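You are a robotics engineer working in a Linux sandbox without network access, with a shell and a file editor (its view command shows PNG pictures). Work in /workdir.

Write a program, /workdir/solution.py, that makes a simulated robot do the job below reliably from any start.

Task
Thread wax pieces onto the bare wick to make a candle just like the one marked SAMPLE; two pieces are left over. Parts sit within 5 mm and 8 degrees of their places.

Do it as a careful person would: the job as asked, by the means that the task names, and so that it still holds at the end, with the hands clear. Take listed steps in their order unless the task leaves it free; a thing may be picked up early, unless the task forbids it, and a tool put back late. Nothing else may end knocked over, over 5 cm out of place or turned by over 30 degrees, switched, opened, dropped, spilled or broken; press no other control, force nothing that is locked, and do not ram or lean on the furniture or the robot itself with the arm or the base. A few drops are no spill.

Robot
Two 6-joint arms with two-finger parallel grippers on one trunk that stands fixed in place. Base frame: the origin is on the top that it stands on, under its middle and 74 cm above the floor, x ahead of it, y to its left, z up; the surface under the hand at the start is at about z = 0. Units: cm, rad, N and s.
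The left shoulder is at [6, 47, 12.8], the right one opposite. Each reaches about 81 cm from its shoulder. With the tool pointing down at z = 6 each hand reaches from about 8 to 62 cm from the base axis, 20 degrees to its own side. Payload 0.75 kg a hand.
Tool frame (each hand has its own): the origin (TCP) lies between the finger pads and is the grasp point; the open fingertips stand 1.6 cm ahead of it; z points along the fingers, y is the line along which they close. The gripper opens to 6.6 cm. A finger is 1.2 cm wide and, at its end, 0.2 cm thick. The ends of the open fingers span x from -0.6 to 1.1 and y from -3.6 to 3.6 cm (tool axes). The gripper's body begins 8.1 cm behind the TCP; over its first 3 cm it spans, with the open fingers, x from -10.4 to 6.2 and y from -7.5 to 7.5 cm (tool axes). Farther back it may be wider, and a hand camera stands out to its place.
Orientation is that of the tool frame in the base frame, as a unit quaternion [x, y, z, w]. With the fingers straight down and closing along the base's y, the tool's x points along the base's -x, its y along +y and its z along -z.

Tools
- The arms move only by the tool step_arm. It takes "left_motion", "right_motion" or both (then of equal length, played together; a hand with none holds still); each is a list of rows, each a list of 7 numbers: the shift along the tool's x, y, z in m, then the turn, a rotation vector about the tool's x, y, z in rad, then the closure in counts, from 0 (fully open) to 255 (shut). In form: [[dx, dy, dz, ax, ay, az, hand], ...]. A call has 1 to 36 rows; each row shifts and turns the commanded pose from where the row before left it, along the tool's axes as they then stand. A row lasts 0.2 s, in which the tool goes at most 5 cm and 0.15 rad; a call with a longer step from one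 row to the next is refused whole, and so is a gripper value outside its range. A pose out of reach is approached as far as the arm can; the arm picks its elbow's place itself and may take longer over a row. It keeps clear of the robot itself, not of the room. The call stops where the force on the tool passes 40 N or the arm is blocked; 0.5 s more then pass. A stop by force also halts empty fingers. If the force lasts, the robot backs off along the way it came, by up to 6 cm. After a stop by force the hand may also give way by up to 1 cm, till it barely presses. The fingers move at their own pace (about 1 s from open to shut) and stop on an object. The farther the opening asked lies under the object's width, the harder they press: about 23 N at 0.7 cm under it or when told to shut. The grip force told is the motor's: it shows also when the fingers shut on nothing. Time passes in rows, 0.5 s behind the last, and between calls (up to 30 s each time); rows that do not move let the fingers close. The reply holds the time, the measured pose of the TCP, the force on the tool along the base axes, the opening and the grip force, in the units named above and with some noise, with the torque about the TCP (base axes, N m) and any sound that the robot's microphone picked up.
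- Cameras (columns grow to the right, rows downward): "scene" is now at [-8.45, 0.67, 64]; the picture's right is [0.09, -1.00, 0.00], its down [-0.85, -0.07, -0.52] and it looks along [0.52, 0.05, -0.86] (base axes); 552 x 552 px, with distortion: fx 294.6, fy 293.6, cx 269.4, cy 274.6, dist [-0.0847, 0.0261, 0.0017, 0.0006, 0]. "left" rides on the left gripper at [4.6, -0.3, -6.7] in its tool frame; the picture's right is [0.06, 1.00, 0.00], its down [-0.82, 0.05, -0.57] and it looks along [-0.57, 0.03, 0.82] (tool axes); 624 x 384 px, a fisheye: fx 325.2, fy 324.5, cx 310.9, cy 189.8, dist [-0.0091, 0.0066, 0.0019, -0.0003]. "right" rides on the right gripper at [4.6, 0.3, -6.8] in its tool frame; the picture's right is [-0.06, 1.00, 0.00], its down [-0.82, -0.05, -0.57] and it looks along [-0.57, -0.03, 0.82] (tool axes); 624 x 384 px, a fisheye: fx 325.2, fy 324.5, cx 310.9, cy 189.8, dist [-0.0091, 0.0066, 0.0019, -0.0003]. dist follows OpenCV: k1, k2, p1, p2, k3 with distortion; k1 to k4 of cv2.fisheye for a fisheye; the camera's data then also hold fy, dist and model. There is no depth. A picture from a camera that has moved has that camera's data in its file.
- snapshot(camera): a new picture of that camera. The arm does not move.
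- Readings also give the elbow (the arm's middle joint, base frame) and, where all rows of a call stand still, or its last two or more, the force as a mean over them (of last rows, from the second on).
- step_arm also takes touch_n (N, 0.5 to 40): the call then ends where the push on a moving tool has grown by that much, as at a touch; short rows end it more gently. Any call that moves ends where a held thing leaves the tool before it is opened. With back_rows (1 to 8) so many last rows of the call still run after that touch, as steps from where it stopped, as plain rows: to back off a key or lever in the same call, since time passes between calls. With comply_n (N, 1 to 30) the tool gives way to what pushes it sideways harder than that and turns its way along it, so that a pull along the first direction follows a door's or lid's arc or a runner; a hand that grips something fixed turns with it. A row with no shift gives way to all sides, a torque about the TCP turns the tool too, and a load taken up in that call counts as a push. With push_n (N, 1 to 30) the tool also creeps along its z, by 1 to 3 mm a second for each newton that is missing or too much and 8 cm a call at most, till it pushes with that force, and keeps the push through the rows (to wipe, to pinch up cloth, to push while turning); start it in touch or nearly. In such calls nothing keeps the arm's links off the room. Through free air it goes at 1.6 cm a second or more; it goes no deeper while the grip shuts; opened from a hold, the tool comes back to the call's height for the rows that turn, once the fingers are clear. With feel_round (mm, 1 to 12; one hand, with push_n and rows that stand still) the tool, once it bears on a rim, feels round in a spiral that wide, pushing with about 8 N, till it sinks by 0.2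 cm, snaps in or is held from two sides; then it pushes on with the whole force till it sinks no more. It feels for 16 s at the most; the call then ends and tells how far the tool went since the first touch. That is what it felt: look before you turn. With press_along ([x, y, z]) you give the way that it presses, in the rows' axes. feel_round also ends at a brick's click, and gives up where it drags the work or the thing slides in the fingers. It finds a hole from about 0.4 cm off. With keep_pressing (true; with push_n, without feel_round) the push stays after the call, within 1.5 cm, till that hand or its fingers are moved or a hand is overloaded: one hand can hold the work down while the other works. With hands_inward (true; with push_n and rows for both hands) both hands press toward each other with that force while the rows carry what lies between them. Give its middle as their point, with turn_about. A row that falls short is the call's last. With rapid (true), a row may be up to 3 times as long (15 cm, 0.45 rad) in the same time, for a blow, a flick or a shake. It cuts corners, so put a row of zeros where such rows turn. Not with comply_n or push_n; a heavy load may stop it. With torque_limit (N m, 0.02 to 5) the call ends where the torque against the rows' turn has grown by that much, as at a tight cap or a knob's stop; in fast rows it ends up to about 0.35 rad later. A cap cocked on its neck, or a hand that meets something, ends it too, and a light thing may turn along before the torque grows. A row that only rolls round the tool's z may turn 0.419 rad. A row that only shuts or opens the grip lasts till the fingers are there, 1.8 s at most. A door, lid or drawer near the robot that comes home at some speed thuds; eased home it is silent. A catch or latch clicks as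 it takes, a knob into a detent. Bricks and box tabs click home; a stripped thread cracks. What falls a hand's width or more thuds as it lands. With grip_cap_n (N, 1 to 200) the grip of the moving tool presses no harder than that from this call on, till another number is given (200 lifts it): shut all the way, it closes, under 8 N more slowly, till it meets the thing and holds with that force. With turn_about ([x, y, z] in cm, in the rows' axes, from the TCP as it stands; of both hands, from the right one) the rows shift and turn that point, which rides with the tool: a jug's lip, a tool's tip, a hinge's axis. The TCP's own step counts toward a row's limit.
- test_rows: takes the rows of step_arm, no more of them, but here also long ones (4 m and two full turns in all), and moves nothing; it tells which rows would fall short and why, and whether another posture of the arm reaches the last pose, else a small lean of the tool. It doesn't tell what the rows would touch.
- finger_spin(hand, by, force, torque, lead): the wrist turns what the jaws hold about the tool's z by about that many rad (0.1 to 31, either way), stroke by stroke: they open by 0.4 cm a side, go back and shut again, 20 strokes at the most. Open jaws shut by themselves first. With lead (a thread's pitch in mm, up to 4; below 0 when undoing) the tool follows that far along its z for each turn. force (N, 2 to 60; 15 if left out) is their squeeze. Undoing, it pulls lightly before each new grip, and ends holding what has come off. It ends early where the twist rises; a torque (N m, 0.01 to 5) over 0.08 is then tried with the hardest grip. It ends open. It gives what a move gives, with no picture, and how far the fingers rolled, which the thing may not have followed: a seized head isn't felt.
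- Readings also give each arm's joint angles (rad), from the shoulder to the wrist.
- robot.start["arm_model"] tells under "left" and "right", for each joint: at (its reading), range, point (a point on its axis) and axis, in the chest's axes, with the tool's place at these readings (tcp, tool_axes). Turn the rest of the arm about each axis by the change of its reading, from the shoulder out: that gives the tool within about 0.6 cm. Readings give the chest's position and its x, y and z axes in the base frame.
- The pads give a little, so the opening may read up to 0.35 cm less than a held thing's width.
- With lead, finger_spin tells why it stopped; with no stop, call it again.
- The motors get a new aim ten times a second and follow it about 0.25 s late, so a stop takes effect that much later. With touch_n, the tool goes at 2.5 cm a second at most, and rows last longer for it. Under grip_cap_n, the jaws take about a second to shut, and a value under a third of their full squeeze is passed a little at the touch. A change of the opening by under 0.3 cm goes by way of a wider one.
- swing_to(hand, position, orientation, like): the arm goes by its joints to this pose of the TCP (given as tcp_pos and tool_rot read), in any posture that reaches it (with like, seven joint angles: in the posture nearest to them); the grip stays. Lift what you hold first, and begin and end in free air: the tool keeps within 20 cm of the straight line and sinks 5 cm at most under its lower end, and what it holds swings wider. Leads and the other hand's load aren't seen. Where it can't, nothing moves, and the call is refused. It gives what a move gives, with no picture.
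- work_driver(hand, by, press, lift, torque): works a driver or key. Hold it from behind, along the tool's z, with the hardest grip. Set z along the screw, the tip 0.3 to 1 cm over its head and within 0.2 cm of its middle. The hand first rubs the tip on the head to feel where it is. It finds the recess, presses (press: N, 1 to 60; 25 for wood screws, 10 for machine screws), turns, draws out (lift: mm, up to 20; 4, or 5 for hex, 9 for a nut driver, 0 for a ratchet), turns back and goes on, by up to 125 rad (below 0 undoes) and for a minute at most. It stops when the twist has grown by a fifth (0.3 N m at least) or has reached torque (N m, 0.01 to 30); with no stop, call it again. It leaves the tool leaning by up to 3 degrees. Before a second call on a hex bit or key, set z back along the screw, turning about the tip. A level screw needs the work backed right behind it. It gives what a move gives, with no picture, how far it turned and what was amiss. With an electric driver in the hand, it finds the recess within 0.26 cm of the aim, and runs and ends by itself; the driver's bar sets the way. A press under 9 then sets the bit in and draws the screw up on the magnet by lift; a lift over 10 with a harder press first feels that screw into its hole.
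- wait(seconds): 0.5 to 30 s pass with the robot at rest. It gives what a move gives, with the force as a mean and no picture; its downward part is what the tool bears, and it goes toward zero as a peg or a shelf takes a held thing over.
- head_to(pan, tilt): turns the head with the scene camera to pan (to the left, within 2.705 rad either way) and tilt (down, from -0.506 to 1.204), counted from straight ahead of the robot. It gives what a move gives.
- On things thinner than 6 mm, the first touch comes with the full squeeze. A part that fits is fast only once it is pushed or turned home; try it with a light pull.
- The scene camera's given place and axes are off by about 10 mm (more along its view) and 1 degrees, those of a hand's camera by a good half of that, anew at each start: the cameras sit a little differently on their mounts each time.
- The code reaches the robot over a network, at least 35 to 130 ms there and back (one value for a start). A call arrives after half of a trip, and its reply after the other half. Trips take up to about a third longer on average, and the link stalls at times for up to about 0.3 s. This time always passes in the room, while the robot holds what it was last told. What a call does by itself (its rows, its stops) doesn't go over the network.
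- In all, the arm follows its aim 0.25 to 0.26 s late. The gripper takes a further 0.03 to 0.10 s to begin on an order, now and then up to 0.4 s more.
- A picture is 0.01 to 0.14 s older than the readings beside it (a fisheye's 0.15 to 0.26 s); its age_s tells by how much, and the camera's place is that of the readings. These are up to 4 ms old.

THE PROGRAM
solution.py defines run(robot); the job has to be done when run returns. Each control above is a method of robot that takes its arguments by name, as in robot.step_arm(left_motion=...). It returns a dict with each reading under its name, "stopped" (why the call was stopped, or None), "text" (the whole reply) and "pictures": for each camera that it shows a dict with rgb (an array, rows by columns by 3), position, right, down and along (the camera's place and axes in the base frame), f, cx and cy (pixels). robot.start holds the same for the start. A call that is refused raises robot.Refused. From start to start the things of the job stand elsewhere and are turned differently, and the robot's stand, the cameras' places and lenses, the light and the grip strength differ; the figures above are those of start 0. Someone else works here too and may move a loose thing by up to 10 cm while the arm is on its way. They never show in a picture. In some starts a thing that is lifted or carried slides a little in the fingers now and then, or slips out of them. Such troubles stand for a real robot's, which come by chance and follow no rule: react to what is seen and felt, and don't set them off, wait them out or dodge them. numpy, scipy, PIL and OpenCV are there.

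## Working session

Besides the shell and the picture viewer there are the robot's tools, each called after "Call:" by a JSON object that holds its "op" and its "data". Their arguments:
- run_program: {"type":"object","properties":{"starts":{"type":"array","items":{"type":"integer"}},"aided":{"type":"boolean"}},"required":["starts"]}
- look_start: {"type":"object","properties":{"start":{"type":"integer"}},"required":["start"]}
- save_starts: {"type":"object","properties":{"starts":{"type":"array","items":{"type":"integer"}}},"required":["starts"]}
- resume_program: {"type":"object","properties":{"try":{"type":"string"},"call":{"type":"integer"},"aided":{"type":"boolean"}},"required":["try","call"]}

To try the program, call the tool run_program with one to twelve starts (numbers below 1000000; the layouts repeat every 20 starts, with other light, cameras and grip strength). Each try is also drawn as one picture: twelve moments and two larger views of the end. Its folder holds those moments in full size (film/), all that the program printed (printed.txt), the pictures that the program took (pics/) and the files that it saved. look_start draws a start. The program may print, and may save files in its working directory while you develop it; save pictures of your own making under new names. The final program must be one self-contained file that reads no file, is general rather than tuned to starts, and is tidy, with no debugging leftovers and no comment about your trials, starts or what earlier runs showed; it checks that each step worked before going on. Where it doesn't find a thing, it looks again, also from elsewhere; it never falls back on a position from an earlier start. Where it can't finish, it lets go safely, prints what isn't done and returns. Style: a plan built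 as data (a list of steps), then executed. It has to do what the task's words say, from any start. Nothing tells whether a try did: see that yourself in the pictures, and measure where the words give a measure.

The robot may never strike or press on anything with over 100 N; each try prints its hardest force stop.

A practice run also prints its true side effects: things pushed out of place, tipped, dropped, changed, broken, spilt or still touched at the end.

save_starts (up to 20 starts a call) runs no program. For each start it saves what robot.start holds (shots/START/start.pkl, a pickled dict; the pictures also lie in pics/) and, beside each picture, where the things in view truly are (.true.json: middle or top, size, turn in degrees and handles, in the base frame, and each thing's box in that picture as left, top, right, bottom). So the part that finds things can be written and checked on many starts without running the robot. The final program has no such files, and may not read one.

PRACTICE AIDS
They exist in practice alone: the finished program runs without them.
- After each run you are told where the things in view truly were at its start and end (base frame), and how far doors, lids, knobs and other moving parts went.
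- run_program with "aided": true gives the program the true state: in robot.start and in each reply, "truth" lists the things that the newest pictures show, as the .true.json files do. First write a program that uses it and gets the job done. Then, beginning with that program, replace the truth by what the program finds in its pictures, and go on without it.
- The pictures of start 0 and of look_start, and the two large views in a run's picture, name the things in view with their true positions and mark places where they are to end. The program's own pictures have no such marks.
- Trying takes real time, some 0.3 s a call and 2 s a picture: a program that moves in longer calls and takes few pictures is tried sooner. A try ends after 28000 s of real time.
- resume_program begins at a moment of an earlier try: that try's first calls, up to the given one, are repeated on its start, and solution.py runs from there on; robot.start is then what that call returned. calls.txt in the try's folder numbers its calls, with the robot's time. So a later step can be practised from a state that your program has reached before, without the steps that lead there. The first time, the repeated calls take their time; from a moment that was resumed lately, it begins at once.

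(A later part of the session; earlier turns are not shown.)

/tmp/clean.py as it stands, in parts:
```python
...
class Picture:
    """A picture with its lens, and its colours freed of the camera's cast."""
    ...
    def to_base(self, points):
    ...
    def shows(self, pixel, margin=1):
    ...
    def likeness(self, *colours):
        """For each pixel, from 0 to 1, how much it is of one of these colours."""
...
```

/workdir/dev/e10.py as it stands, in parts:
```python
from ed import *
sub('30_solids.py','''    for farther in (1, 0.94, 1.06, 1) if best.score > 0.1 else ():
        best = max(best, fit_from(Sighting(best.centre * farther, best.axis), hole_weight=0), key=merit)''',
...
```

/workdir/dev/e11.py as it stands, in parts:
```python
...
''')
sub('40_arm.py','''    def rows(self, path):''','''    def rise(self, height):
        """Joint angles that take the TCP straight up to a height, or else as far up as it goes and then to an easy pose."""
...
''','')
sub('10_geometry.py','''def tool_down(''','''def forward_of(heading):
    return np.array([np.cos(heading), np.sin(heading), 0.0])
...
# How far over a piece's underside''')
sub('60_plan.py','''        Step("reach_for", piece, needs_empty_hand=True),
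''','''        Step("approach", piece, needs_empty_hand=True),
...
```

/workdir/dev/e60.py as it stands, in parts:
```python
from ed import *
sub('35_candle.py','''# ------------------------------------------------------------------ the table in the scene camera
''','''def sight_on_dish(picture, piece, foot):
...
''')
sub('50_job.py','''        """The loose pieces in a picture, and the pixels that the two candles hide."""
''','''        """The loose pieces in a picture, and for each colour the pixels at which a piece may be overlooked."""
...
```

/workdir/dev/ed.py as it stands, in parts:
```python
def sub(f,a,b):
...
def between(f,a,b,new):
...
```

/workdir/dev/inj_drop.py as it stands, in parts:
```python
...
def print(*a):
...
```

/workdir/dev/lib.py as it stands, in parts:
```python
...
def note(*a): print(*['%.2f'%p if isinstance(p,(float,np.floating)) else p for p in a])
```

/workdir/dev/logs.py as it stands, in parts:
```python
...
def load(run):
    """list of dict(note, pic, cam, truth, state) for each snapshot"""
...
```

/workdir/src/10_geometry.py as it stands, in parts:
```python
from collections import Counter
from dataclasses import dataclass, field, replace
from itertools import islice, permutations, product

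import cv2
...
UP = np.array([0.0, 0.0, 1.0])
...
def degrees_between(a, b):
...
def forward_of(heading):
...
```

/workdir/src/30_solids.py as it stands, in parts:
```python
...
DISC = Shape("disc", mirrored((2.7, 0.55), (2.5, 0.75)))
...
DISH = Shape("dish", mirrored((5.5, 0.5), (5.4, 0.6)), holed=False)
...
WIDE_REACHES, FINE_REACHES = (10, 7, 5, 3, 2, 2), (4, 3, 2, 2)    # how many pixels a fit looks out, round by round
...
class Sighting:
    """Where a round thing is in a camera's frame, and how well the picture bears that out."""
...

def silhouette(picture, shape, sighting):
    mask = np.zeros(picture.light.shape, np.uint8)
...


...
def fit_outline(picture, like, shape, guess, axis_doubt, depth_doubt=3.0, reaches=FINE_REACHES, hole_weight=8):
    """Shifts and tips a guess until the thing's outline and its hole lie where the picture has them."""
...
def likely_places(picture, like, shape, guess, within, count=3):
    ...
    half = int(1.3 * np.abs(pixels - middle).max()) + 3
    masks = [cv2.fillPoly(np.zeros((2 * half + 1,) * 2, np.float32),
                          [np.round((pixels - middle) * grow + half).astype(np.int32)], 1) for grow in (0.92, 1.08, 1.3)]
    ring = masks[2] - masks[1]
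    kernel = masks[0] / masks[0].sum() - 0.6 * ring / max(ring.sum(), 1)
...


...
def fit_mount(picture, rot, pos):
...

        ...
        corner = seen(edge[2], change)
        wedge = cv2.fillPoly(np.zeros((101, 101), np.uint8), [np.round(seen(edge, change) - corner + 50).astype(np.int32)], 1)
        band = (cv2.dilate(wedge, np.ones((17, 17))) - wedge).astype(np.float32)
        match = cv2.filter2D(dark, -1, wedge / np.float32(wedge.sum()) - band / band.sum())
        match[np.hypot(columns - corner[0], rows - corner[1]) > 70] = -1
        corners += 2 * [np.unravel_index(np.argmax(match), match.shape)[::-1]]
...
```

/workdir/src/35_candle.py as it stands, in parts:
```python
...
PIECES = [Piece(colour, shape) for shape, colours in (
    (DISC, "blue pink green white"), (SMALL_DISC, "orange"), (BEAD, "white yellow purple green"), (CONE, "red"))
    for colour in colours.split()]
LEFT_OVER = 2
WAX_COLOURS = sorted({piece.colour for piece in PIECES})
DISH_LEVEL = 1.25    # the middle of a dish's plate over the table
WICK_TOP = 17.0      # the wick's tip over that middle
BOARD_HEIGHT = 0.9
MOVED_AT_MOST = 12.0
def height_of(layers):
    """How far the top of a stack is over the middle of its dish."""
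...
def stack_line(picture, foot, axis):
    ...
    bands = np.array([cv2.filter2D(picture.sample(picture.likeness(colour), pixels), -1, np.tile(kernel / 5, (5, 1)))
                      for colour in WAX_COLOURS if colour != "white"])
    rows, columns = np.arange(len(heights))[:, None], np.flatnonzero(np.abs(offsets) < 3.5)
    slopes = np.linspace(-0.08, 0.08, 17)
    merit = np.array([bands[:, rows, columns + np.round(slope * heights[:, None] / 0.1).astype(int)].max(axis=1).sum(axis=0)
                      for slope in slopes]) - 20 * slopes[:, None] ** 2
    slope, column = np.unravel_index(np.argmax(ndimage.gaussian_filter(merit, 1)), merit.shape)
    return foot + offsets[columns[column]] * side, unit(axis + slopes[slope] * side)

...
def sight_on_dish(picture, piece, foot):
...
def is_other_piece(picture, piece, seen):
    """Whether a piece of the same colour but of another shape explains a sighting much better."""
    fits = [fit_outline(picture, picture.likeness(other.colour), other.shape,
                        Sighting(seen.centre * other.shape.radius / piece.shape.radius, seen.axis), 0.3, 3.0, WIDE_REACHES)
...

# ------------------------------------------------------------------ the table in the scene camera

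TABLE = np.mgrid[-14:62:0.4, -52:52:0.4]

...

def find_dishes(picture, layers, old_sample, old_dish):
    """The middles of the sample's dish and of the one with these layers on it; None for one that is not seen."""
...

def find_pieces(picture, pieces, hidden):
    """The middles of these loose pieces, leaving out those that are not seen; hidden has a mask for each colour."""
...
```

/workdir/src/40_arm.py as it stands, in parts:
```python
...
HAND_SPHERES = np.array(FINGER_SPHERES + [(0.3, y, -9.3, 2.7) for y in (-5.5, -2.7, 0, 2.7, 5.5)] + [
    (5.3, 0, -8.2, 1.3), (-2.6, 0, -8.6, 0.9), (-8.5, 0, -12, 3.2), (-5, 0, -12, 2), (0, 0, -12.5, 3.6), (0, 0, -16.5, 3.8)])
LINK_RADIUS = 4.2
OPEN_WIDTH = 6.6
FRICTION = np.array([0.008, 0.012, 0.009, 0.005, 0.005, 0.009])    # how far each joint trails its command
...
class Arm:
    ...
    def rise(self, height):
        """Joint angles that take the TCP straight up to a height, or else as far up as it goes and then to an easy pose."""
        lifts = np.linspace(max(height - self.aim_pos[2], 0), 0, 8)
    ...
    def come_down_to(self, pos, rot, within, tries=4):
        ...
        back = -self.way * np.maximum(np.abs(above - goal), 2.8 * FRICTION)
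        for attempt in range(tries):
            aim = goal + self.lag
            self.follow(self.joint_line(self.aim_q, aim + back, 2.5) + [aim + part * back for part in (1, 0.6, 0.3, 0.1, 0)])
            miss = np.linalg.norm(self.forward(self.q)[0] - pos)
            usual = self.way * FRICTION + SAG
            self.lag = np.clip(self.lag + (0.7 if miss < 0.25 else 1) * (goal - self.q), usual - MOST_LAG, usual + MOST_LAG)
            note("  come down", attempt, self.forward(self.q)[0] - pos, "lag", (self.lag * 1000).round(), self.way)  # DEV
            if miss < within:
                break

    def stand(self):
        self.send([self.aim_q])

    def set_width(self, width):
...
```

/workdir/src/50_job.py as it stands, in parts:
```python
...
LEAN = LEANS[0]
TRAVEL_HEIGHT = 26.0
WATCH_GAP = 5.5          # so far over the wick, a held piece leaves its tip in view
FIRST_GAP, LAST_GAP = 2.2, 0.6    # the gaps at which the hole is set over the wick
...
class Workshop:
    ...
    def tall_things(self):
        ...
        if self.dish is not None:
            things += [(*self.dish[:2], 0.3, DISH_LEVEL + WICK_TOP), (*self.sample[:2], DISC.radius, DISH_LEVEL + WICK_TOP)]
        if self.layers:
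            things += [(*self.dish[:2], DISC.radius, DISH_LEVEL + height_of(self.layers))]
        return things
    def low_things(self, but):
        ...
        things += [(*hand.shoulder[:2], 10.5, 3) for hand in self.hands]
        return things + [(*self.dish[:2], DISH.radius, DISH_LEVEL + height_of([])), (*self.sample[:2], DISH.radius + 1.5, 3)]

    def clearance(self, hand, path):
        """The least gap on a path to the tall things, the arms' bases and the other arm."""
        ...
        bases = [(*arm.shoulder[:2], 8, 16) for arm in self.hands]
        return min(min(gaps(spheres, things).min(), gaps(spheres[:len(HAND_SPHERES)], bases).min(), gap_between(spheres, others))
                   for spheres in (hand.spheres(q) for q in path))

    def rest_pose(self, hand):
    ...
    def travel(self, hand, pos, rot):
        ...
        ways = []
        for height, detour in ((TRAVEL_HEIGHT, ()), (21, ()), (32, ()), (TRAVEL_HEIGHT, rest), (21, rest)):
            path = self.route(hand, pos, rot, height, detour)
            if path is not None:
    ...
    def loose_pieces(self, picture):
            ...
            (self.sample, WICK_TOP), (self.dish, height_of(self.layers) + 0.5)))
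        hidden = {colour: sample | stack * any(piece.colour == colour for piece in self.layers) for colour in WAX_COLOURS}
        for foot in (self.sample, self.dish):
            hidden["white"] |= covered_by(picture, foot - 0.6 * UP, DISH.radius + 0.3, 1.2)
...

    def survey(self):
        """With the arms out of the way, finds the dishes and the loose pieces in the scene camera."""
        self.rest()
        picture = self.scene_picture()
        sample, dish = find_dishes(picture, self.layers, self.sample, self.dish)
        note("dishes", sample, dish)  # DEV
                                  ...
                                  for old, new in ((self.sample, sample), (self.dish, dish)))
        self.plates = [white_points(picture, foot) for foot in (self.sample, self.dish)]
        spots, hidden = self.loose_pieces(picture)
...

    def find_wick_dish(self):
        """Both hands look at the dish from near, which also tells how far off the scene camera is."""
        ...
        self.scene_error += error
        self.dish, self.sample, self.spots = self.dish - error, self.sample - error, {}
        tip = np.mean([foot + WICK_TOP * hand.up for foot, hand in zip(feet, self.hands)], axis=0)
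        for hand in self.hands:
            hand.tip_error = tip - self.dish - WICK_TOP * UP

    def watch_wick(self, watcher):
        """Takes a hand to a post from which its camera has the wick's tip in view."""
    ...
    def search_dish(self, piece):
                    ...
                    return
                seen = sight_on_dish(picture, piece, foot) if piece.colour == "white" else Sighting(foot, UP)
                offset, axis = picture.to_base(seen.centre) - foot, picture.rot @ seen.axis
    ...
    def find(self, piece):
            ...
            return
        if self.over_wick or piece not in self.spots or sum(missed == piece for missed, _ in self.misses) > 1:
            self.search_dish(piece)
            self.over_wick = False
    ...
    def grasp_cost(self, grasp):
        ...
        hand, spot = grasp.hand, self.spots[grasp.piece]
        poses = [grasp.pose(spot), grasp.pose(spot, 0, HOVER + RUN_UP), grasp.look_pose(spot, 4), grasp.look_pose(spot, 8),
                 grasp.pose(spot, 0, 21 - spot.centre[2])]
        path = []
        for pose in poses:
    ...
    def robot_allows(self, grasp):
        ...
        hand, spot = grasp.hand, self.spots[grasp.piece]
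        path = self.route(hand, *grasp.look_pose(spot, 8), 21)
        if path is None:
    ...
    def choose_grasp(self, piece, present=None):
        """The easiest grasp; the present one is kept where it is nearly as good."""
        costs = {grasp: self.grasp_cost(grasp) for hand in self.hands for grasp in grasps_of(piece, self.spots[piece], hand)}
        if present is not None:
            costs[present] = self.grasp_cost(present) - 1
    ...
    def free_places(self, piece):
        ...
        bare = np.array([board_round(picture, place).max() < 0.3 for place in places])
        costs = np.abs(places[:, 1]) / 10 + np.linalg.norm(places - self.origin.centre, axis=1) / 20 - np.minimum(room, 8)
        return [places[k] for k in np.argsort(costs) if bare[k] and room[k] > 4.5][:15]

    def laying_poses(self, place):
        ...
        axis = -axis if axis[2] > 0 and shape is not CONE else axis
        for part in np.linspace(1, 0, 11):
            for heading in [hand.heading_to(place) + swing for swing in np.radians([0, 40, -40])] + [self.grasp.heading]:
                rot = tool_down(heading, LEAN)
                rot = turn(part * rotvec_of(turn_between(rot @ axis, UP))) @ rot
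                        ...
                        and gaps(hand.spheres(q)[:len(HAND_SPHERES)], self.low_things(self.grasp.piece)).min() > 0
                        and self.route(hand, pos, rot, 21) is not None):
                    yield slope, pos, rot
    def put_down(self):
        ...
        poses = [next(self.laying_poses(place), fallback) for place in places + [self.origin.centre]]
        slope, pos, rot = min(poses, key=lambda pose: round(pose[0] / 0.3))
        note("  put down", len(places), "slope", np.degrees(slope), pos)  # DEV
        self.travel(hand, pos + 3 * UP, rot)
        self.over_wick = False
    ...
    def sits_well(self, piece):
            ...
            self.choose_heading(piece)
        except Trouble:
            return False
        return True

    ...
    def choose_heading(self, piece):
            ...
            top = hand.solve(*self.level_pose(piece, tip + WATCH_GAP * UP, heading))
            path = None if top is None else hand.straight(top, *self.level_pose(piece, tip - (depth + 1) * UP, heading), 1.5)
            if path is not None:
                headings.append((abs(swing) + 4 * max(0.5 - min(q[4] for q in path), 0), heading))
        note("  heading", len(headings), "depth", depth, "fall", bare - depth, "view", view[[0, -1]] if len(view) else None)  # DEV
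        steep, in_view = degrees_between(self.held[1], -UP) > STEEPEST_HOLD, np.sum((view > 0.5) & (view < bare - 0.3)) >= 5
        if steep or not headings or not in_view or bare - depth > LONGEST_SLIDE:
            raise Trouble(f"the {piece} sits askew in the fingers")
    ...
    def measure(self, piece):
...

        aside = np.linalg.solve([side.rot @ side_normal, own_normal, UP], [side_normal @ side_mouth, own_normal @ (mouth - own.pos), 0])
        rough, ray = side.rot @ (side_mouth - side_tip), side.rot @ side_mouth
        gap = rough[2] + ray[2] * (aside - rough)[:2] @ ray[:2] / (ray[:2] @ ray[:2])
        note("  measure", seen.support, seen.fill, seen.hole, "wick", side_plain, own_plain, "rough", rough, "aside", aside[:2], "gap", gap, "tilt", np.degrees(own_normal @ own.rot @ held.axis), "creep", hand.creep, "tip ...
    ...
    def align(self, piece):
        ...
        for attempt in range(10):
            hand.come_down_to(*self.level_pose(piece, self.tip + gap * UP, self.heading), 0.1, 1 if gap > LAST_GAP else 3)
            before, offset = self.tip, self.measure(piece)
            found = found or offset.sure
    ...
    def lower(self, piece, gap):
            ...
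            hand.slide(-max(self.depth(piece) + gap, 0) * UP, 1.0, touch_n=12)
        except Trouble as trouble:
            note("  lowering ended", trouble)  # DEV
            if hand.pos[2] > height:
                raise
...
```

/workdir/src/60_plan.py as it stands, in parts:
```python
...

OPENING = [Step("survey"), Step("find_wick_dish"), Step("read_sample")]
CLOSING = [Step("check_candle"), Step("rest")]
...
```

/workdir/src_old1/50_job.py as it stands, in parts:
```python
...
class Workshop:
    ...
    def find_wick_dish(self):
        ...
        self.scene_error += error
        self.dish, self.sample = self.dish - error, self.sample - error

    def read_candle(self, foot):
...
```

```bash
cd /workdir/dev; cat > e61.py <<'E'
from ed import *
G,S,C,A,J,P='10_geometry.py','30_solids.py','35_candle.py','40_arm.py','50_job.py','60_plan.py'
sub(G,'''from collections import Counter
from dataclasses import dataclass, field, replace
from itertools import islice, permutations, product
''','''"""Threads wax pieces onto the bare wick, in the order that the sample candle shows.

A hand camera reads the sample, and the plan is built from that as a list of steps. For each piece, one hand
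finds it from near, takes it and holds it over the wick, while the other hand's camera watches from the side.
The two views set the hole over the wick's tip, and the piece is led down to the stack. Every step checks its
result; after a setback, the steps for that piece begin anew. Lengths are in cm, angles in rad unless named.
"""
from collections import Counter
from dataclasses import dataclass, replace
from itertools import chain, islice, permutations, product
''')
sub(S,'''    masks = [cv2.fillPoly(np.zeros((2 * half + 1,) * 2, np.float32),
                          [np.round((pixels - middle) * grow + half).astype(np.int32)], 1) for grow in (0.92, 1.08, 1.3)]
''','''    masks = [filled((pixels - middle) * grow + half, 2 * half + 1) for grow in (0.92, 1.08, 1.3)]
''')
sub(S,'''def silhouette(picture, shape, sighting):''','''def filled(corners, size):
    """A square image that is 1 inside a polygon."""
    return cv2.fillPoly(np.zeros((size, size), np.float32), [np.round(corners).astype(np.int32)], 1)


def silhouette(picture, shape, sighting):''')
sub(S,'''        wedge = cv2.fillPoly(np.zeros((101, 101), np.uint8), [np.round(seen(edge, change) - corner + 50).astype(np.int32)], 1)
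        band = (cv2.dilate(wedge, np.ones((17, 17))) - wedge).astype(np.float32)
        match = cv2.filter2D(dark, -1, wedge / np.float32(wedge.sum()) - band / band.sum())
''','''        wedge = filled(seen(edge, change) - corner + 50, 101)
        band = cv2.dilate(wedge, np.ones((17, 17))) - wedge
        match = cv2.filter2D(dark, -1, wedge / wedge.sum() - band / band.sum())
''')
sub(C,'''WAX_COLOURS = sorted({piece.colour for piece in PIECES})
''','''WAX_COLOURS = sorted({piece.colour for piece in PIECES})
TINTS = [colour for colour in WAX_COLOURS if colour != "white"]
''')
sub(C,'''                      for colour in WAX_COLOURS if colour != "white"])
''','''                      for colour in TINTS])
''')
sub(C,'''    merit = np.array([bands[:, rows, columns + np.round(slope * heights[:, None] / 0.1).astype(int)].max(axis=1).sum(axis=0)
                      for slope in slopes]) - 20 * slopes[:, None] ** 2
''','''    shifts = np.round(slopes[:, None, None] * heights[:, None] / 0.1).astype(int)
    merit = np.array([bands[:, rows, columns + shift].max(axis=1).sum(axis=0) for shift in shifts])
    merit = merit - 20 * slopes[:, None] ** 2
''')
between(C,'''    fits = [fit_outline(picture, picture.likeness(other.colour), other.shape,''','''

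# ------------------------------------------------------------------ the table''','''    for other in PIECES:
        if other.colour == piece.colour and other != piece:
            guess = Sighting(seen.centre * other.shape.radius / piece.shape.radius, seen.axis)
            fit = fit_outline(picture, picture.likeness(other.colour), other.shape, guess, 0.3, reaches=WIDE_REACHES)
            if fit.score > seen.score + 0.18 and picture.to_base(fit.centre)[2] > 0:
                return True
    return False
''')
between(C,'''def find_dishes(picture, layers''','''def find_pieces''','''def find_dishes(picture, layers=(), old_sample=None, old_dish=None):
    """The middles of the sample's dish and of the one with these layers on it; None for one that is not seen."""
    white = picture.likeness("white") * lit(picture)
    like = np.maximum(white, picture.likeness(*TINTS)) if layers else white
    centres, scores, tints = [], [], []
    for place in places_on_table(picture, np.maximum(white, picture.likeness("blue")), DISH, 6):
        centre, score = fit_on_table(picture, like, DISH, np.r_[place[:2], DISH_LEVEL], 0.02)
        column = covered_by(picture, centre + UP, 2.0, 14)
        shares = [picture.likeness(colour)[column].sum() / (column.sum() + 1) for colour in TINTS]
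        centres.append(centre)
        scores.append(score)
        tints.append(np.minimum(shares, 0.04).sum() / 0.04)

    def best(merits, least, old, taken=None):
        near = [k for k, centre in enumerate(centres) if old is None or np.linalg.norm(centre - old) < MOVED_AT_MOST]
        return max((k for k in near if merits[k] > least and k != taken), key=merits.__getitem__, default=None)

    sample = best(tints, 3.5, old_sample)
    dish = best(scores, 0.3, old_dish, taken=sample)
    return [None if k is None else centres[k] for k in (sample, dish)]


''')
sub(A,'''    (5.3, 0, -8.2, 1.3), (-2.6, 0, -8.6, 0.9), (-8.5, 0, -12, 3.2), (-5, 0, -12, 2), (0, 0, -12.5, 3.6), (0, 0, -16.5, 3.8)])
''','''    (5.3, 0, -8.2, 1.3), (-2.6, 0, -8.6, 0.9), (-8.5, 0, -12, 3.2), (-5, 0, -12, 2),
    (0, 0, -12.5, 3.6), (0, 0, -16.5, 3.8)])
''')
sub(A,'''"""Joint angles that take the TCP straight up to a height, or else as far up as it goes and then to an easy pose."""''',
 '''"""Joint angles that take the TCP straight up to a height, or as far up as it goes and on to an easy pose."""''')
sub(A,'''        for attempt in range(tries):
            aim = goal + self.lag
            self.follow(self.joint_line(self.aim_q, aim + back, 2.5) + [aim + part * back for part in (1, 0.6, 0.3, 0.1, 0)])
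            miss = np.linalg.norm(self.forward(self.q)[0] - pos)
            usual = self.way * FRICTION + SAG
            self.lag = np.clip(self.lag + (0.7 if miss < 0.25 else 1) * (goal - self.q), usual - MOST_LAG, usual + MOST_LAG)
            note("  come down", attempt, ''','''        usual = self.way * FRICTION + SAG
        for _ in range(tries):
            aim = goal + self.lag
            arrival = [aim + part * back for part in (1, 0.6, 0.3, 0.1, 0)]
            self.follow(self.joint_line(self.aim_q, aim + back, 2.5) + arrival)
            miss = np.linalg.norm(self.forward(self.q)[0] - pos)
            gain = 0.7 if miss < 0.25 else 1
            self.lag = np.clip(self.lag + gain * (goal - self.q), usual - MOST_LAG, usual + MOST_LAG)
            note("  come down", _, ''')
sub(J,'''            things += [(*self.dish[:2], 0.3, DISH_LEVEL + WICK_TOP), (*self.sample[:2], DISC.radius, DISH_LEVEL + WICK_TOP)]
''','''            things += [(*self.dish[:2], 0.3, DISH_LEVEL + WICK_TOP),
                       (*self.sample[:2], DISC.radius, DISH_LEVEL + WICK_TOP)]
''')
sub(J,'''        return things + [(*self.dish[:2], DISH.radius, DISH_LEVEL + height_of([])), (*self.sample[:2], DISH.radius + 1.5, 3)]
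''','''        return things + [(*self.dish[:2], DISH.radius, DISH_LEVEL + height_of([])),
                         (*self.sample[:2], DISH.radius + 1.5, 3)]
''')
sub(J,'''        return min(min(gaps(spheres, things).min(), gaps(spheres[:len(HAND_SPHERES)], bases).min(), gap_between(spheres, others))
                   for spheres in (hand.spheres(q) for q in path))
''','''        return min(min(gaps(spheres, things).min(), gaps(spheres[:len(HAND_SPHERES)], bases).min(),
                       gap_between(spheres, others)) for spheres in map(hand.spheres, path))
''')
sub(J,'''        hidden = {colour: sample | stack * any(piece.colour == colour for piece in self.layers) for colour in WAX_COLOURS}
''','''        stacked = {piece.colour for piece in self.layers}
        hidden = {colour: sample | stack * (colour in stacked) for colour in WAX_COLOURS}
''')
between(J,'''    def survey(self):''','''        self.plates = [white_points''','''    def locate_dishes(self):
        """Finds the sample and the bare wick's dish, from elsewhere if the scene camera does not show both."""
        self.rest()
        for picture in chain([self.scene_picture()], self.other_views()):
            sample, dish = find_dishes(picture)
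            note("dishes", sample, dish)  # DEV
            if sample is not None and dish is not None:
                self.sample, self.dish = sample, dish
                return self.rest()
        raise Trouble("the sample and the bare wick's dish are not both in view")

    def survey(self):
        """With the arms out of the way, finds the dishes and the loose pieces in the scene camera."""
        self.rest()
        picture = self.scene_picture()
        sample, dish = find_dishes(picture, self.layers, self.sample, self.dish)
        note("dishes", sample, dish)  # DEV
        self.sample, self.dish = (new if new is not None and np.linalg.norm(new - old) > 1.5 else old
                                  for old, new in ((self.sample, sample), (self.dish, dish)))
''')
sub(J,'''        self.dish, self.sample, self.spots = self.dish - error, self.sample - error, {}
''','''        self.dish, self.sample = self.dish - error, self.sample - error
''')
sub(J,'''    def find_wick_dish(self):''','''    def measure_wick(self):''')
sub(P,'''OPENING = [Step("survey"), Step("find_wick_dish"), Step("read_sample")]''','''OPENING = [Step("locate_dishes"), Step("measure_wick"), Step("read_sample")]''')
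sub(J,'''        for hand in self.hands:
            side = np.sign(hand.shoulder[1])
            for point in (self.dish, self.sample, (8, side * 5), (50, side * 25), (40, side * 55), (0, side * 20)):
''','''        candles = [(40, 0)] if self.dish is None else [self.dish, self.sample]
        for hand in self.hands:
            side = np.sign(hand.shoulder[1])
            for point in (*candles, (8, side * 5), (50, side * 25), (40, side * 55), (0, side * 20)):
''')
sub(J,'''        poses = [grasp.pose(spot), grasp.pose(spot, 0, HOVER + RUN_UP), grasp.look_pose(spot, 4), grasp.look_pose(spot, 8),
                 grasp.pose(spot, 0, 21 - spot.centre[2])]
''','''        poses = [grasp.pose(spot), grasp.pose(spot, 0, HOVER + RUN_UP), grasp.look_pose(spot, 4),
                 grasp.look_pose(spot, 8), grasp.pose(spot, 0, LOW_TRAVEL - spot.centre[2])]
''')
sub(J,'''TRAVEL_HEIGHT = 26.0
''','''LOW_TRAVEL, TRAVEL_HEIGHT, HIGH_TRAVEL = 21.0, 26.0, 32.0
''')
sub(J,'''        for height, detour in ((TRAVEL_HEIGHT, ()), (21, ()), (32, ()), (TRAVEL_HEIGHT, rest), (21, rest)):
''','''        for height, detour in ((TRAVEL_HEIGHT, ()), (LOW_TRAVEL, ()), (HIGH_TRAVEL, ()),
                               (TRAVEL_HEIGHT, rest), (LOW_TRAVEL, rest)):
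''')
sub(J,'''*grasp.look_pose(spot, 8), 21)''','''*grasp.look_pose(spot, 8), LOW_TRAVEL)''')
sub(J,'''self.route(hand, pos, rot, 21)''','''self.route(hand, pos, rot, LOW_TRAVEL)''')
sub(J,'''        costs = {grasp: self.grasp_cost(grasp) for hand in self.hands for grasp in grasps_of(piece, self.spots[piece], hand)}
''','''        grasps = [grasp for hand in self.hands for grasp in grasps_of(piece, self.spots[piece], hand)]
        costs = {grasp: self.grasp_cost(grasp) for grasp in grasps}
''')
sub(J,'''        costs = np.abs(places[:, 1]) / 10 + np.linalg.norm(places - self.origin.centre, axis=1) / 20 - np.minimum(room, 8)
''','''        away = np.linalg.norm(places - self.origin.centre, axis=1)
        costs = np.abs(places[:, 1]) / 10 + away / 20 - np.minimum(room, 8)
''')
sub(J,'''        for part in np.linspace(1, 0, 11):
            for heading in [hand.heading_to(place) + swing for swing in np.radians([0, 40, -40])] + [self.grasp.heading]:
''','''        headings = [*hand.heading_to(place) + np.radians([0, 40, -40]), self.grasp.heading]
        for part in np.linspace(1, 0, 11):
            for heading in headings:
''')
sub(J,'''        slope, pos, rot = min(poses, key=lambda pose: round(pose[0] / 0.3))
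        note("  put down", len(places), "slope", np.degrees(slope), pos)  # DEV
''','''        _, pos, rot = min(poses, key=lambda pose: round(pose[0] / 0.3))
        note("  put down", len(places), "slope", np.degrees(_), pos)  # DEV
''')
sub(J,'''            path = None if top is None else hand.straight(top, *self.level_pose(piece, tip - (depth + 1) * UP, heading), 1.5)
''','''            bottom = self.level_pose(piece, tip - (depth + 1) * UP, heading)
            path = None if top is None else hand.straight(top, *bottom, 1.5)
''')
sub(J,'''        steep, in_view = degrees_between(self.held[1], -UP) > STEEPEST_HOLD, np.sum((view > 0.5) & (view < bare - 0.3)) >= 5
''','''        steep = degrees_between(self.held[1], -UP) > STEEPEST_HOLD
        in_view = np.sum((view > 0.5) & (view < bare - 0.3)) >= 5
''')
sub(J,'''        aside = np.linalg.solve([side.rot @ side_normal, own_normal, UP], [side_normal @ side_mouth, own_normal @ (mouth - own.pos), 0])
''','''        aside = np.linalg.solve([side.rot @ side_normal, own_normal, UP],
                                [side_normal @ side_mouth, own_normal @ (mouth - own.pos), 0])
''')
sub(J,'''            hand.come_down_to(*self.level_pose(piece, self.tip + gap * UP, self.heading), 0.1, 1 if gap > LAST_GAP else 3)
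''','''            pose = self.level_pose(piece, self.tip + gap * UP, self.heading)
            hand.come_down_to(*pose, 0.1, tries=1 if gap > LAST_GAP else 3)
''')
sub(J,'''        except Trouble as trouble:
            note("  lowering ended", trouble)  # DEV
''','''        except Trouble:
            note("  lowering ended")  # DEV
''')
between(J,'''                seen = sight_on_dish(picture, piece, foot) if''','''            self.rest()

    def find''','''                if piece.colour == "white":
                    seen = sight_on_dish(picture, piece, foot)
                    offset, axis = picture.to_base(seen.centre) - foot, picture.rot @ seen.axis
                    note("  on dish", seen.score, offset, axis)  # DEV
                    if seen.score > 0.55 and np.linalg.norm(offset[:2]) > 2:
                        self.spots[piece] = Spot(self.dish + offset, axis * np.sign(axis[2]), np.zeros(36))
                        return
''')
sub(J,'''        if self.over_wick or piece not in self.spots or sum(missed == piece for missed, _ in self.misses) > 1:
''','''        lost = piece not in self.spots or sum(missed == piece for missed, _ in self.misses) > 1
        if self.over_wick or lost and piece.colour == "white":
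''')
E
python3 e61.py; cd ..; for f in src/*.py; do awk -v f=$f 'length>120 && !/# DEV$/ {print f":"FNR": "$0}' $f; done
cat > dev/inj_dish.py <<'E'


_carry, _dropped, _find_dishes, _looks = Workshop.carry, set(), find_dishes, [0]


def find_dishes(picture, *rest):
    found = _find_dishes(picture, *rest)
    if not rest and not picture.fisheye:
        note("INJECT blind", found)
        return None, None
    return found


def carry(self, piece):
    if piece.colour != "white" or (id(self), piece) in _dropped:
        return _carry(self, piece)
    _dropped.add((id(self), piece))
    hand = self.grasp.hand
    rng = np.random.default_rng(int(abs(hand.pos[0]) * 1e4))
    _carry(self, piece)
    self.watch_wick(self.other(hand))
    way = forward_of(self.heading + np.pi + rng.uniform(-1.7, 1.7))
    mouth = self.tip + rng.uniform(3.3, 4.2) * way
    hand.go_straight(*self.level_pose(piece, mouth + WATCH_GAP * UP, self.heading))
    hand.go_straight(*self.level_pose(piece, mouth - 12.5 * UP, self.heading))
    hand.set_width(OPEN_WIDTH)
    hand.slide(18 * UP)
    hand.set_width(0)
    note("INJECT drop", piece, way)
    raise Trouble("injected")


Workshop.carry = carry
_plan_for = plan_for


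def plan_for(pieces):
    return _plan_for(pieces[:2])[:-2]
E
cd dev; ./build.sh dev/inj_dish.py; cat > t56.py <<'E'
from lib import *
import pickle,importlib.util,types
old={}
import glob
for f in sorted(glob.glob('/workdir/src_old5/*.py')): exec(open(f).read(),old)
bad=0
for k in range(0,60,3):
    st=pickle.load(open(f'/workdir/shots/{k}/start.pkl','rb'))
    a=old['find_dishes'](old['Picture'](st['pictures']['scene']),[],None,None);b=find_dishes(Picture(st['pictures']['scene']))
    same=all((x is None and y is None) or (x is not None and y is not None and np.allclose(x,y)) for x,y in zip(a,b))
    R=types.SimpleNamespace(start=st)
    m=[np.abs(old['Hand'](R,s).mount[1]-Hand(R,s).mount[1]).max() for s in('left','right')]
    if not same or max(m)>1e-6: print(k,a,b,m)
print('done')
E
python3 t56.py
```

```text
done
```

Call:
{"op": "run_program", "data": {"starts": [2,8,13,15,18], "aided": true}}

```text
start 2: the program ran to its end; ended at 535 s after 271 calls; force stops 0; side effects: none; picture: runs/025_start2/film.png
truly, at the start (base frame, cm): wick dish middle [17.8, -3.1, 8.9], turned -178.0 degrees; blue wax disc middle [20.6, -36.6, 1.4], turned -76.0 degrees; white wax bead middle [18.8, 10.0, 2.0], turned -168.0 degrees; pink wax disc middle [44.9, 25.6, 0.8], turned 124.0 degrees; yellow wax bead middle [30.9, -2.8, 1.1], turned -98.0 degrees; green wax disc middle [-0.5, 27.4, 0.8], turned -122.0 degrees; purple wax bead middle [43.1, -35.1, 1.1], turned 48.0 degrees; orange wax disc middle [13.1, -23.3, 1.7], turned -102.0 degrees; red wax cone middle [18.0, 18.6, 2.0], turned -88.0 degrees; sample candle middle [45.8, -21.1, 8.9], turned -86.0 degrees; white wax disc middle [27.4, 9.8, 1.7], turned -84.0 degrees; colour board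 middle [19.2, -25.8, 0.5], turned -87.0 degrees; wax board middle [20.3, 15.5, 0.5], turned -84.0 degrees; green wax bead middle [13.2, -32.5, 2.0], turned -87.0 degrees
truly, at the end (base frame, cm): wick dish middle [17.9, -3.1, 8.9], turned -178.0 degrees; blue wax disc middle [17.9, -3.1, 2.6], turned 44.0 degrees; white wax bead middle [12.3, 0.3, 2.1], turned 164.0 degrees; pink wax disc middle [44.9, 25.6, 0.8], turned 124.0 degrees; yellow wax bead middle [30.9, -2.8, 1.1], turned -98.0 degrees; green wax disc middle [-0.5, 27.4, 0.8], turned -122.0 degrees; purple wax bead middle [43.1, -35.1, 1.1], turned 48.0 degrees; orange wax disc middle [13.1, -23.3, 1.7], turned -102.0 degrees; red wax cone middle [18.0, 18.6, 2.0], turned -88.0 degrees; green wax bead middle [13.2, -32.5, 2.0], turned -87.0 degrees; sample candle middle [45.8, -21.1, 8.9], turned -86.0 degrees; colour board middle [19.2, -25.8, 0.5], turned -87.0 degrees; wax board middle [20.3, 15.5, 0.5], turned -84.0 degrees; white wax disc middle [27.4, 9.8, 1.7], turned -84.0 degrees
thread: the wick does not show under the piece
carry: injected
approach: the white bead is not where it was
approach: the white bead is not where it was
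approach: no hand gets at the white bead
approach: no hand gets at the white bead
approach: no hand gets at the white bead
approach: no hand gets at the white bead
approach: no hand gets at the white bead
approach: no hand gets at the white bead
approach: no hand gets at the white bead
approach: no hand gets at the white bead
approach: no hand gets at the white bead
approach: no hand gets at the white bead
approach: no hand gets at the white bead
Not done: still to be threaded are the white bead, the pink disc, the yellow bead, the green disc, the purple bead, the orange small disc, the red cone.

start 8: the program ran to its end; ended at 265 s after 148 calls; force stops 0; side effects: none; picture: runs/025_start8/film.png
truly, at the start (base frame, cm): wick dish middle [28.7, 4.5, 8.9], turned -5.0 degrees; blue wax disc middle [18.2, 16.5, 1.7], turned 54.0 degrees; white wax bead middle [4.8, 28.3, 1.1], turned 147.0 degrees; pink wax disc middle [14.7, 29.3, 1.3], turned -174.0 degrees; yellow wax bead middle [31.9, -5.2, 1.7], turned -8.0 degrees; green wax disc middle [29.3, 41.6, 0.8], turned -177.0 degrees; purple wax bead middle [26.5, -26.6, 2.0], turned 178.0 degrees; orange wax disc middle [16.7, 5.3, 0.8], turned -91.0 degrees; red wax cone middle [42.4, 12.3, 1.1], turned 140.0 degrees; white wax disc middle [32.9, 19.6, 1.7], turned -90.0 degrees; wax board middle [26.5, 26.0, 0.5], turned -90.0 degrees; colour board middle [24.2, -16.9, 0.5], turned -84.0 degrees; sample candle middle [49.9, -0.2, 8.9], turned -86.0 degrees; green wax bead middle [18.5, -23.9, 2.0], turned -84.0 degrees
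truly, at the end (base frame, cm): wick dish middle [28.7, 4.5, 8.9], turned -5.0 degrees; blue wax disc middle [28.7, 4.6, 2.6], turned 123.0 degrees; white wax bead middle [28.8, 4.5, 4.4], turned -24.0 degrees; pink wax disc middle [14.7, 29.3, 1.3], turned -174.0 degrees; yellow wax bead middle [31.9, -5.2, 1.7], turned -8.0 degrees; green wax disc middle [29.3, 41.6, 0.8], turned -177.0 degrees; purple wax bead middle [26.5, -26.6, 2.0], turned 178.0 degrees; orange wax disc middle [16.7, 5.3, 0.8], turned -91.0 degrees; red wax cone middle [42.4, 12.3, 1.1], turned 140.0 degrees; white wax disc middle [32.9, 19.6, 1.7], turned -90.0 degrees; sample candle middle [49.9, -0.2, 8.9], turned -86.0 degrees; colour board middle [24.2, -16.9, 0.5], turned -84.0 degrees; wax board middle [26.5, 26.0, 0.5], turned -90.0 degrees; green wax bead middle [18.5, -23.9, 2.0], turned -84.0 degrees
carry: injected
The candle matches the sample.

start 13: the program ran to its end; ended at 259 s after 451 calls; force stops 0; side effects: none; picture: runs/025_start13/film.png
truly, at the start (base frame, cm): wick dish middle [22.7, -4.6, 8.9], turned -161.0 degrees; blue wax disc middle [40.7, -42.4, 0.8], turned 149.0 degrees; white wax bead middle [8.6, -16.9, 1.1], turned 176.0 degrees; pink wax disc middle [15.5, 26.7, 1.4], turned 132.0 degrees; yellow wax bead middle [32.3, -27.8, 2.0], turned -164.0 degrees; green wax disc middle [15.4, 9.7, 1.4], turned 69.0 degrees; purple wax bead middle [15.7, -22.0, 1.7], turned 28.0 degrees; orange wax disc middle [36.1, -4.0, 0.8], turned 94.0 degrees; red wax cone middle [1.5, 13.7, 1.1], turned 160.0 degrees; green wax bead middle [20.1, -32.4, 2.0], turned -90.0 degrees; colour board middle [26.5, -26.0, 0.5], turned -90.0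 degrees; sample candle middle [50.4, -16.5, 8.9], turned -107.0 degrees; wax board middle [26.5, 16.0, 0.5], turned -90.0 degrees
truly, at the end (base frame, cm): wick dish middle [22.8, -4.6, 8.9], turned -162.0 degrees; blue wax disc middle [22.8, -4.4, 2.6], turned -105.0 degrees; white wax bead middle [28.9, -6.4, 2.0], turned -147.0 degrees; pink wax disc middle [15.5, 26.7, 1.4], turned 132.0 degrees; yellow wax bead middle [32.3, -27.8, 2.0], turned -164.0 degrees; green wax disc middle [15.4, 9.7, 1.4], turned 69.0 degrees; purple wax bead middle [15.7, -22.0, 1.7], turned 28.0 degrees; orange wax disc middle [36.1, -4.0, 0.8], turned 94.0 degrees; red wax cone middle [1.5, 13.7, 1.1], turned 160.0 degrees; green wax bead middle [20.1, -32.4, 2.0], turned -90.0 degrees; colour board middle [26.5, -26.0, 0.5], turned -90.0 degrees; wax board middle [26.5, 16.0, 0.5], turned -90.0 degrees; sample candle middle [50.4, -16.5, 8.9], turned -107.0 degrees; white wax disc middle [32.9, 9.6, 1.7], turned -90.0 degrees
carry: injected
approach: no hand gets at the white bead
approach: no hand gets at the white bead
approach: no hand gets at the white bead
approach: no hand gets at the white bead
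approach: no hand gets at the white bead
approach: no hand gets at the white bead
approach: no hand gets at the white bead
approach: no hand gets at the white bead
approach: no hand gets at the white bead
approach: no hand gets at the white bead
approach: no hand gets at the white bead
approach: no hand gets at the white bead
approach: no hand gets at the white bead
Not done: still to be threaded are the white bead, the pink disc, the yellow bead, the green disc, the purple bead, the orange small disc, the red cone.

start 15: the program ran to its end; ended at 515 s after 286 calls; force stops 0; side effects: none; picture: runs/025_start15/film.png
truly, at the start (base frame, cm): wick dish middle [28.0, 3.5, 8.9], turned 48.0 degrees; blue wax disc middle [30.6, -14.3, 1.7], turned 75.0 degrees; white wax bead middle [12.3, 10.3, 1.1], turned -30.0 degrees; pink wax disc middle [37.4, 41.8, 0.8], turned 140.0 degrees; yellow wax bead middle [6.4, -8.4, 1.1], turned 23.0 degrees; green wax disc middle [21.3, 42.3, 0.8], turned 35.0 degrees; purple wax bead middle [23.6, -32.1, 1.1], turned 157.0 degrees; orange wax disc middle [43.1, 7.1, 0.8], turned 79.0 degrees; red wax cone middle [50.1, 27.7, 1.1], turned -140.0 degrees; white wax disc middle [31.2, 20.7, 1.7], turned -89.0 degrees; colour board middle [25.3, -16.5, 0.5], turned -88.0 degrees; sample candle middle [51.0, -6.6, 8.9], turned -73.0 degrees; wax board middle [24.7, 27.0, 0.5], turned -89.0 degrees; green wax bead middle [19.2, -23.1, 2.0], turned -88.0 degrees
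truly, at the end (base frame, cm): wick dish middle [28.0, 3.5, 8.9], turned 48.0 degrees; blue wax disc middle [28.0, 3.4, 2.6], turned 83.0 degrees; white wax bead middle [28.1, 3.6, 4.4], turned -122.0 degrees; pink wax disc middle [37.4, 41.8, 0.8], turned 140.0 degrees; yellow wax bead middle [6.4, -8.4, 1.1], turned 23.0 degrees; green wax disc middle [21.3, 42.3, 0.8], turned 35.0 degrees; purple wax bead middle [23.6, -32.1, 1.1], turned 157.0 degrees; orange wax disc middle [43.1, 7.1, 0.8], turned 79.0 degrees; red wax cone middle [50.1, 27.7, 1.1], turned -140.0 degrees; white wax disc middle [31.2, 20.7, 1.7], turned -89.0 degrees; colour board middle [25.3, -16.5, 0.5], turned -88.0 degrees; sample candle middle [51.0, -6.6, 8.9], turned -73.0 degrees; green wax bead middle [19.2, -23.1, 2.0], turned -88.0 degrees; wax board middle [24.7, 27.0, 0.5], turned -89.0 degrees
reach_round: the blue disc is not where it was
thread: the wick does not show under the piece
thread: the wick does not show under the piece
thread: the right arm fell short (stopped in row 6 (right hand): the held thing left the tool; the commanded pose is now the measured one)
carry: injected
reach_round: the left arm does not reach that far
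The candle matches the sample.

start 18: the program ran to its end; ended at 262 s after 166 calls; force stops 0; side effects: none; picture: runs/025_start18/film.png
truly, at the start (base frame, cm): wick dish middle [33.0, -1.4, 8.9], turned 104.0 degrees; blue wax disc middle [30.5, -40.4, 0.8], turned 180.0 degrees; white wax bead middle [15.0, -1.6, 1.1], turned 72.0 degrees; pink wax disc middle [27.0, 37.3, 0.8], turned -174.0 degrees; yellow wax bead middle [16.2, -15.0, 1.1], turned -136.0 degrees; green wax disc middle [47.6, 28.4, 0.8], turned -142.0 degrees; purple wax bead middle [48.6, -24.9, 1.1], turned 117.0 degrees; orange wax disc middle [46.3, 2.4, 0.8], turned -138.0 degrees; red wax cone middle [20.0, 16.3, 1.6], turned -2.0 degrees; white wax disc middle [37.9, 14.6, 1.7], turned -90.0 degrees; wax board middle [31.5, 21.0, 0.5], turned -90.0 degrees; colour board middle [31.5, -21.0, 0.5], turned -90.0 degrees; green wax bead middle [25.1, -27.4, 2.0], turned -90.0 degrees; sample candle middle [55.8, -12.5, 8.9], turned -96.0 degrees
truly, at the end (base frame, cm): wick dish middle [33.0, -1.4, 8.9], turned 104.0 degrees; blue wax disc middle [33.0, -1.4, 2.6], turned -93.0 degrees; white wax bead middle [33.1, -1.3, 4.4], turned 29.0 degrees; pink wax disc middle [27.0, 37.3, 0.8], turned -174.0 degrees; yellow wax bead middle [16.2, -15.0, 1.1], turned -136.0 degrees; green wax disc middle [47.6, 28.4, 0.8], turned -142.0 degrees; purple wax bead middle [48.6, -24.9, 1.1], turned 117.0 degrees; orange wax disc middle [46.3, 2.4, 0.8], turned -138.0 degrees; red wax cone middle [20.0, 16.3, 1.6], turned -2.0 degrees; white wax disc middle [37.9, 14.6, 1.7], turned -90.0 degrees; colour board middle [31.5, -21.0, 0.5], turned -90.0 degrees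; sample candle middle [55.8, -12.5, 8.9], turned -96.0 degrees; wax board middle [31.5, 21.0, 0.5], turned -90.0 degrees; green wax bead middle [25.1, -27.4, 2.0], turned -90.0 degrees
thread: the wick does not show under the piece
carry: injected
The candle matches the sample.
```

```bash
cd /workdir/runs; for s in 2 15 18; do echo "--- $s"; grep -E "dishes|blind" 025_start$s/notes.txt | head -7 | cut -c1-130; grep -E "measure [01]|TROUBLE|on dish" 025_start$s/notes.txt | head -22 | sed -E 's/ creep.*tip/ tip/; s/rough \[[^]]*\]//' | cut -c1-150; done
```

```text
--- 2
   0 == locate_dishes None
   5 INJECT blind [array([ 43.93, -21.05,   1.25]), array([17.35, -3.07,  1.25])]
   5 dishes None None
   8 INJECT blind [array([ 44.07, -21.23,   1.25]), array([17.39, -3.36,  1.25])]
   8 dishes None None
  11 INJECT blind [array([ 44.29, -20.65,   1.25]), array([17.48, -2.84,  1.25])]
  11 dishes None None
  61   measure 0.88 0.96 1.00 wick 0.76 0.26  aside [0.06 0.06] gap 1.27 tilt 0.38 tip [17.85 -1.09 18.53]
  64   measure 0.92 0.96 0.97 wick 0.72 0.27  aside [0.05 0.12] gap 1.79 tilt -0.07 tip [17.75 -1.21 18.48]
  67   measure 0.93 0.96 1.00 wick 0.77 0.30  aside [-0.   -0.01] gap 0.66 tilt -0.01 tip [17.8  -1.21 18.58]
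  71   measure 0.92 0.97 1.00 wick 0.77 0.31  aside [0.05 0.05] gap 0.59 tilt 0.10 tip [17.82 -1.21 18.56]
  71 TROUBLE thread the wick does not show under the piece
  82   measure 0.92 0.96 1.00 wick 0.71 0.30  aside [0.05 0.29] gap 1.40 tilt 0.30 tip [17.79 -1.12 18.68]
  85   measure 0.93 0.96 1.00 wick 0.71 0.24  aside [ 0.17 -0.01] gap 1.54 tilt -0.18 tip [17.73 -1.22 18.63]
  88   measure 0.90 0.96 1.00 wick 0.73 0.48  aside [0.1 2. ] gap 1.88 tilt -2.33 tip [17.65 -3.28 17.43]
  91   measure 1.00 0.96 1.00 wick 0.73 0.74  aside [0.03 0.11] gap 0.75 tilt -0.68 tip [17.58 -3.41 17.33]
  94   measure 0.92 0.94 1.00 wick 0.79 0.68  aside [0.06 0.02] gap -0.34 tilt -1.34 tip [17.59 -3.37 17.29]
  97   measure 0.95 0.96 0.37 wick 0.78 0.66  aside [0.18 0.12] gap -1.10 tilt -1.69 tip [17.52 -3.43 17.25]
 126 TROUBLE carry injected
 133   on dish 0.26 [-3.18 -0.64  2.23] [-0.65 -0.23  0.72]
 135   on dish 0.28 [0.43 4.26 1.06] [-0.06 -0.36  0.93]
 138   on dish 0.26 [-1.03  2.64  1.94] [-0.17  0.61  0.78]
 140   on dish 0.22 [-0.52 -4.15  0.68] [0.07 0.13 0.99]
 144 TROUBLE approach the white bead is not where it was
 149 TROUBLE approach the white bead is not where it was
 153   on dish 0.30 [-0.62  4.37  1.34] [ 0.05 -0.36  0.93]
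 155   on dish 0.29 [-1.5  -3.63  2.66] [-0.21 -0.52  0.83]
 158   on dish 0.26 [2.64 1.89 1.51] [0.55 0.45 0.7 ]
 160   on dish 0.26 [-0.57  2.99  1.86] [-0.04  0.7   0.71]
--- 15
   0 == locate_dishes None
   5 INJECT blind [array([48.52, -4.4 ,  1.25]), array([26.79,  5.52,  1.25])]
   5 dishes None None
   8 INJECT blind [array([47.63, -5.13,  1.25]), array([26.02,  4.76,  1.25])]
   8 dishes None None
  11 INJECT blind [array([50.69, -4.14,  1.25]), array([28.55,  6.07,  1.25])]
  11 dishes None None
  41 TROUBLE reach_round the blue disc is not where it was
  63   measure 0.98 0.93 1.00 wick 0.58 0.11  aside [-0.45 -1.16] gap -0.37 tilt 0.47 tip [25.82  5.84 20.02]
  66   measure 0.98 0.93 1.00 wick 0.53 0.20  aside [-0.07 -0.02] gap 1.67 tilt 0.04 tip [25.85  5.79 19.8 ]
  69   measure 0.97 0.94 1.00 wick 0.56 0.20  aside [-0.01 -0.02] gap 0.70 tilt 0.07 tip [25.88  5.78 19.91]
  72   measure 0.98 0.95 1.00 wick 0.58 0.16  aside [-0.05  0.08] gap 0.57 tilt -0.10 tip [25.89  5.75 19.95]
  72 TROUBLE thread the wick does not show under the piece
  83   measure 0.95 0.94 1.00 wick 0.59 0.09  aside [-0.48 -1.26] gap -0.43 tilt -0.23 tip [25.84  5.88 20.05]
  86   measure 0.97 0.93 1.00 wick 0.57 0.22  aside [-0.04  0.08] gap 1.72 tilt 0.11 tip [25.84  5.76 19.79]
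  89   measure 0.97 0.94 1.00 wick 0.62 0.18  aside [-0.12  0.04] gap 0.61 tilt 0.07 tip [25.86  5.74 19.95]
  92   measure 0.97 0.93 1.00 wick 0.57 0.19  aside [ 0.05 -0.04] gap 0.65 tilt -0.08 tip [25.88  5.75 19.9 ]
  92 TROUBLE thread the wick does not show under the piece
 123 TROUBLE thread the right arm fell short (stopped in row 6 (right hand): the held thing left the tool; the commanded pose is now the measured one)
 162   measure 0.97 0.95 1.00 wick 0.56 0.67  aside [-2.4   2.76] gap 1.34 tilt -0.43 tip [27.8   2.61 18.21]
 165   measure 0.98 0.95 0.71 wick 0.56 0.64  aside [ 0.05 -0.19] gap 1.49 tilt -0.15 tip [27.66  2.86 18.12]
 170   measure 0.98 0.96 0.79 wick 0.56 0.67  aside [0.09 0.17] gap 0.40 tilt -0.40 tip [27.64  2.85 18.16]
 175   measure 0.93 0.96 0.88 wick 0.57 0.68  aside [-0.07  0.19] gap 0.37 tilt -0.46 tip [27.69  2.84 18.14]
 180   measure 0.95 0.95 1.00 wick 0.54 0.68  aside [ 0.03 -0.01] gap 0.68 tilt -0.06 tip [27.64  2.82 18.12]
 183   measure 0.97 0.96 0.50 wick 0.58 0.69  aside [0.06 0.01] gap -0.36 tilt 0.03 tip [27.61  2.83 18.13]
 186   measure 0.98 0.96 0.66 wick 0.64 0.64  aside [0.11 0.03] gap -1.24 tilt 0.10 tip [27.62  2.79 18.2 ]
 216 TROUBLE carry injected
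 223   on dish 0.35 [-3.34  2.73  1.02] [ 0.35 -0.13  0.93]
 225   on dish 0.23 [ 2.33 -1.06  2.14] [ 0.47 -0.35  0.81]
--- 18
   0 == locate_dishes None
   5 INJECT blind [array([ 52.73, -12.3 ,   1.25]), array([31.75, -1.01,  1.25])]
   5 dishes None None
   8 INJECT blind [array([ 52.24, -12.22,   1.25]), array([31.13, -1.15,  1.25])]
   8 dishes None None
  11 INJECT blind [array([ 53.36, -12.46,   1.25]), array([32.45, -1.31,  1.25])]
  11 dishes None None
  59   measure 0.89 0.93 1.00 wick 0.72 0.12  aside [-0.63 -1.53] gap 1.18 tilt 0.15 tip [32.29  1.55 19.02]
  62   measure 0.87 0.94 1.00 wick 0.69 0.18  aside [-0.07 -0.09] gap 1.34 tilt 0.00 tip [32.24  1.59 19.15]
  65   measure 0.85 0.94 1.00 wick 0.66 0.19  aside [0.07 0.05] gap 0.88 tilt 0.09 tip [32.18  1.59 19.2 ]
  69   measure 0.83 0.94 1.00 wick 0.69 0.18  aside [ 0.   -0.06] gap 0.44 tilt -0.12 tip [32.19  1.65 19.22]
  69 TROUBLE thread the wick does not show under the piece
  80   measure 0.85 0.93 1.00 wick 0.72 0.75  aside [-1.28  1.07] gap 2.72 tilt -0.12 tip [33.02 -1.17 17.53]
  83   measure 0.87 0.93 1.00 wick 0.74 0.81  aside [-0.05  0.04] gap 1.48 tilt 0.39 tip [33.05 -1.14 17.48]
  88   measure 0.82 0.94 1.00 wick 0.75 0.80  aside [-0.14  0.01] gap 0.58 tilt -0.06 tip [33.04 -1.15 17.44]
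  91   measure 0.85 0.95 1.00 wick 0.73 0.82  aside [-0.12 -0.06] gap -0.05 tilt -0.08 tip [33.02 -1.13 17.44]
  94   measure 0.87 0.94 1.00 wick 0.69 0.84  aside [-0.06 -0.02] gap -0.86 tilt -0.05 tip [32.97 -1.22 17.38]
 123 TROUBLE carry injected
 130   on dish 0.83 [-1.95 -4.71  1.98] [-0.12 -0.26  0.96]
 151   measure 0.88 0.90 1.00 wick 0.45 0.75  aside [-0.07 -0.15] gap 2.34 tilt -1.61 tip [32.92 -1.3  17.24]
 156   measure 1.00 1.00 1.00 wick 0.48 0.71  aside [-0.03 -0.06] gap 0.57 tilt -0.57 tip [32.91 -1.21 17.21]
 159   measure 0.97 0.99 1.00 wick 0.45 0.72  aside [-0.02 -0.14] gap -0.29 tilt -0.79 tip [32.89 -1.19 17.21]
 162   measure 0.95 0.98 1.00 wick 0.48 0.73  aside [ 0.02 -0.14] gap -1.13 tilt -0.69 tip [32.88 -1.18 17.22]
```

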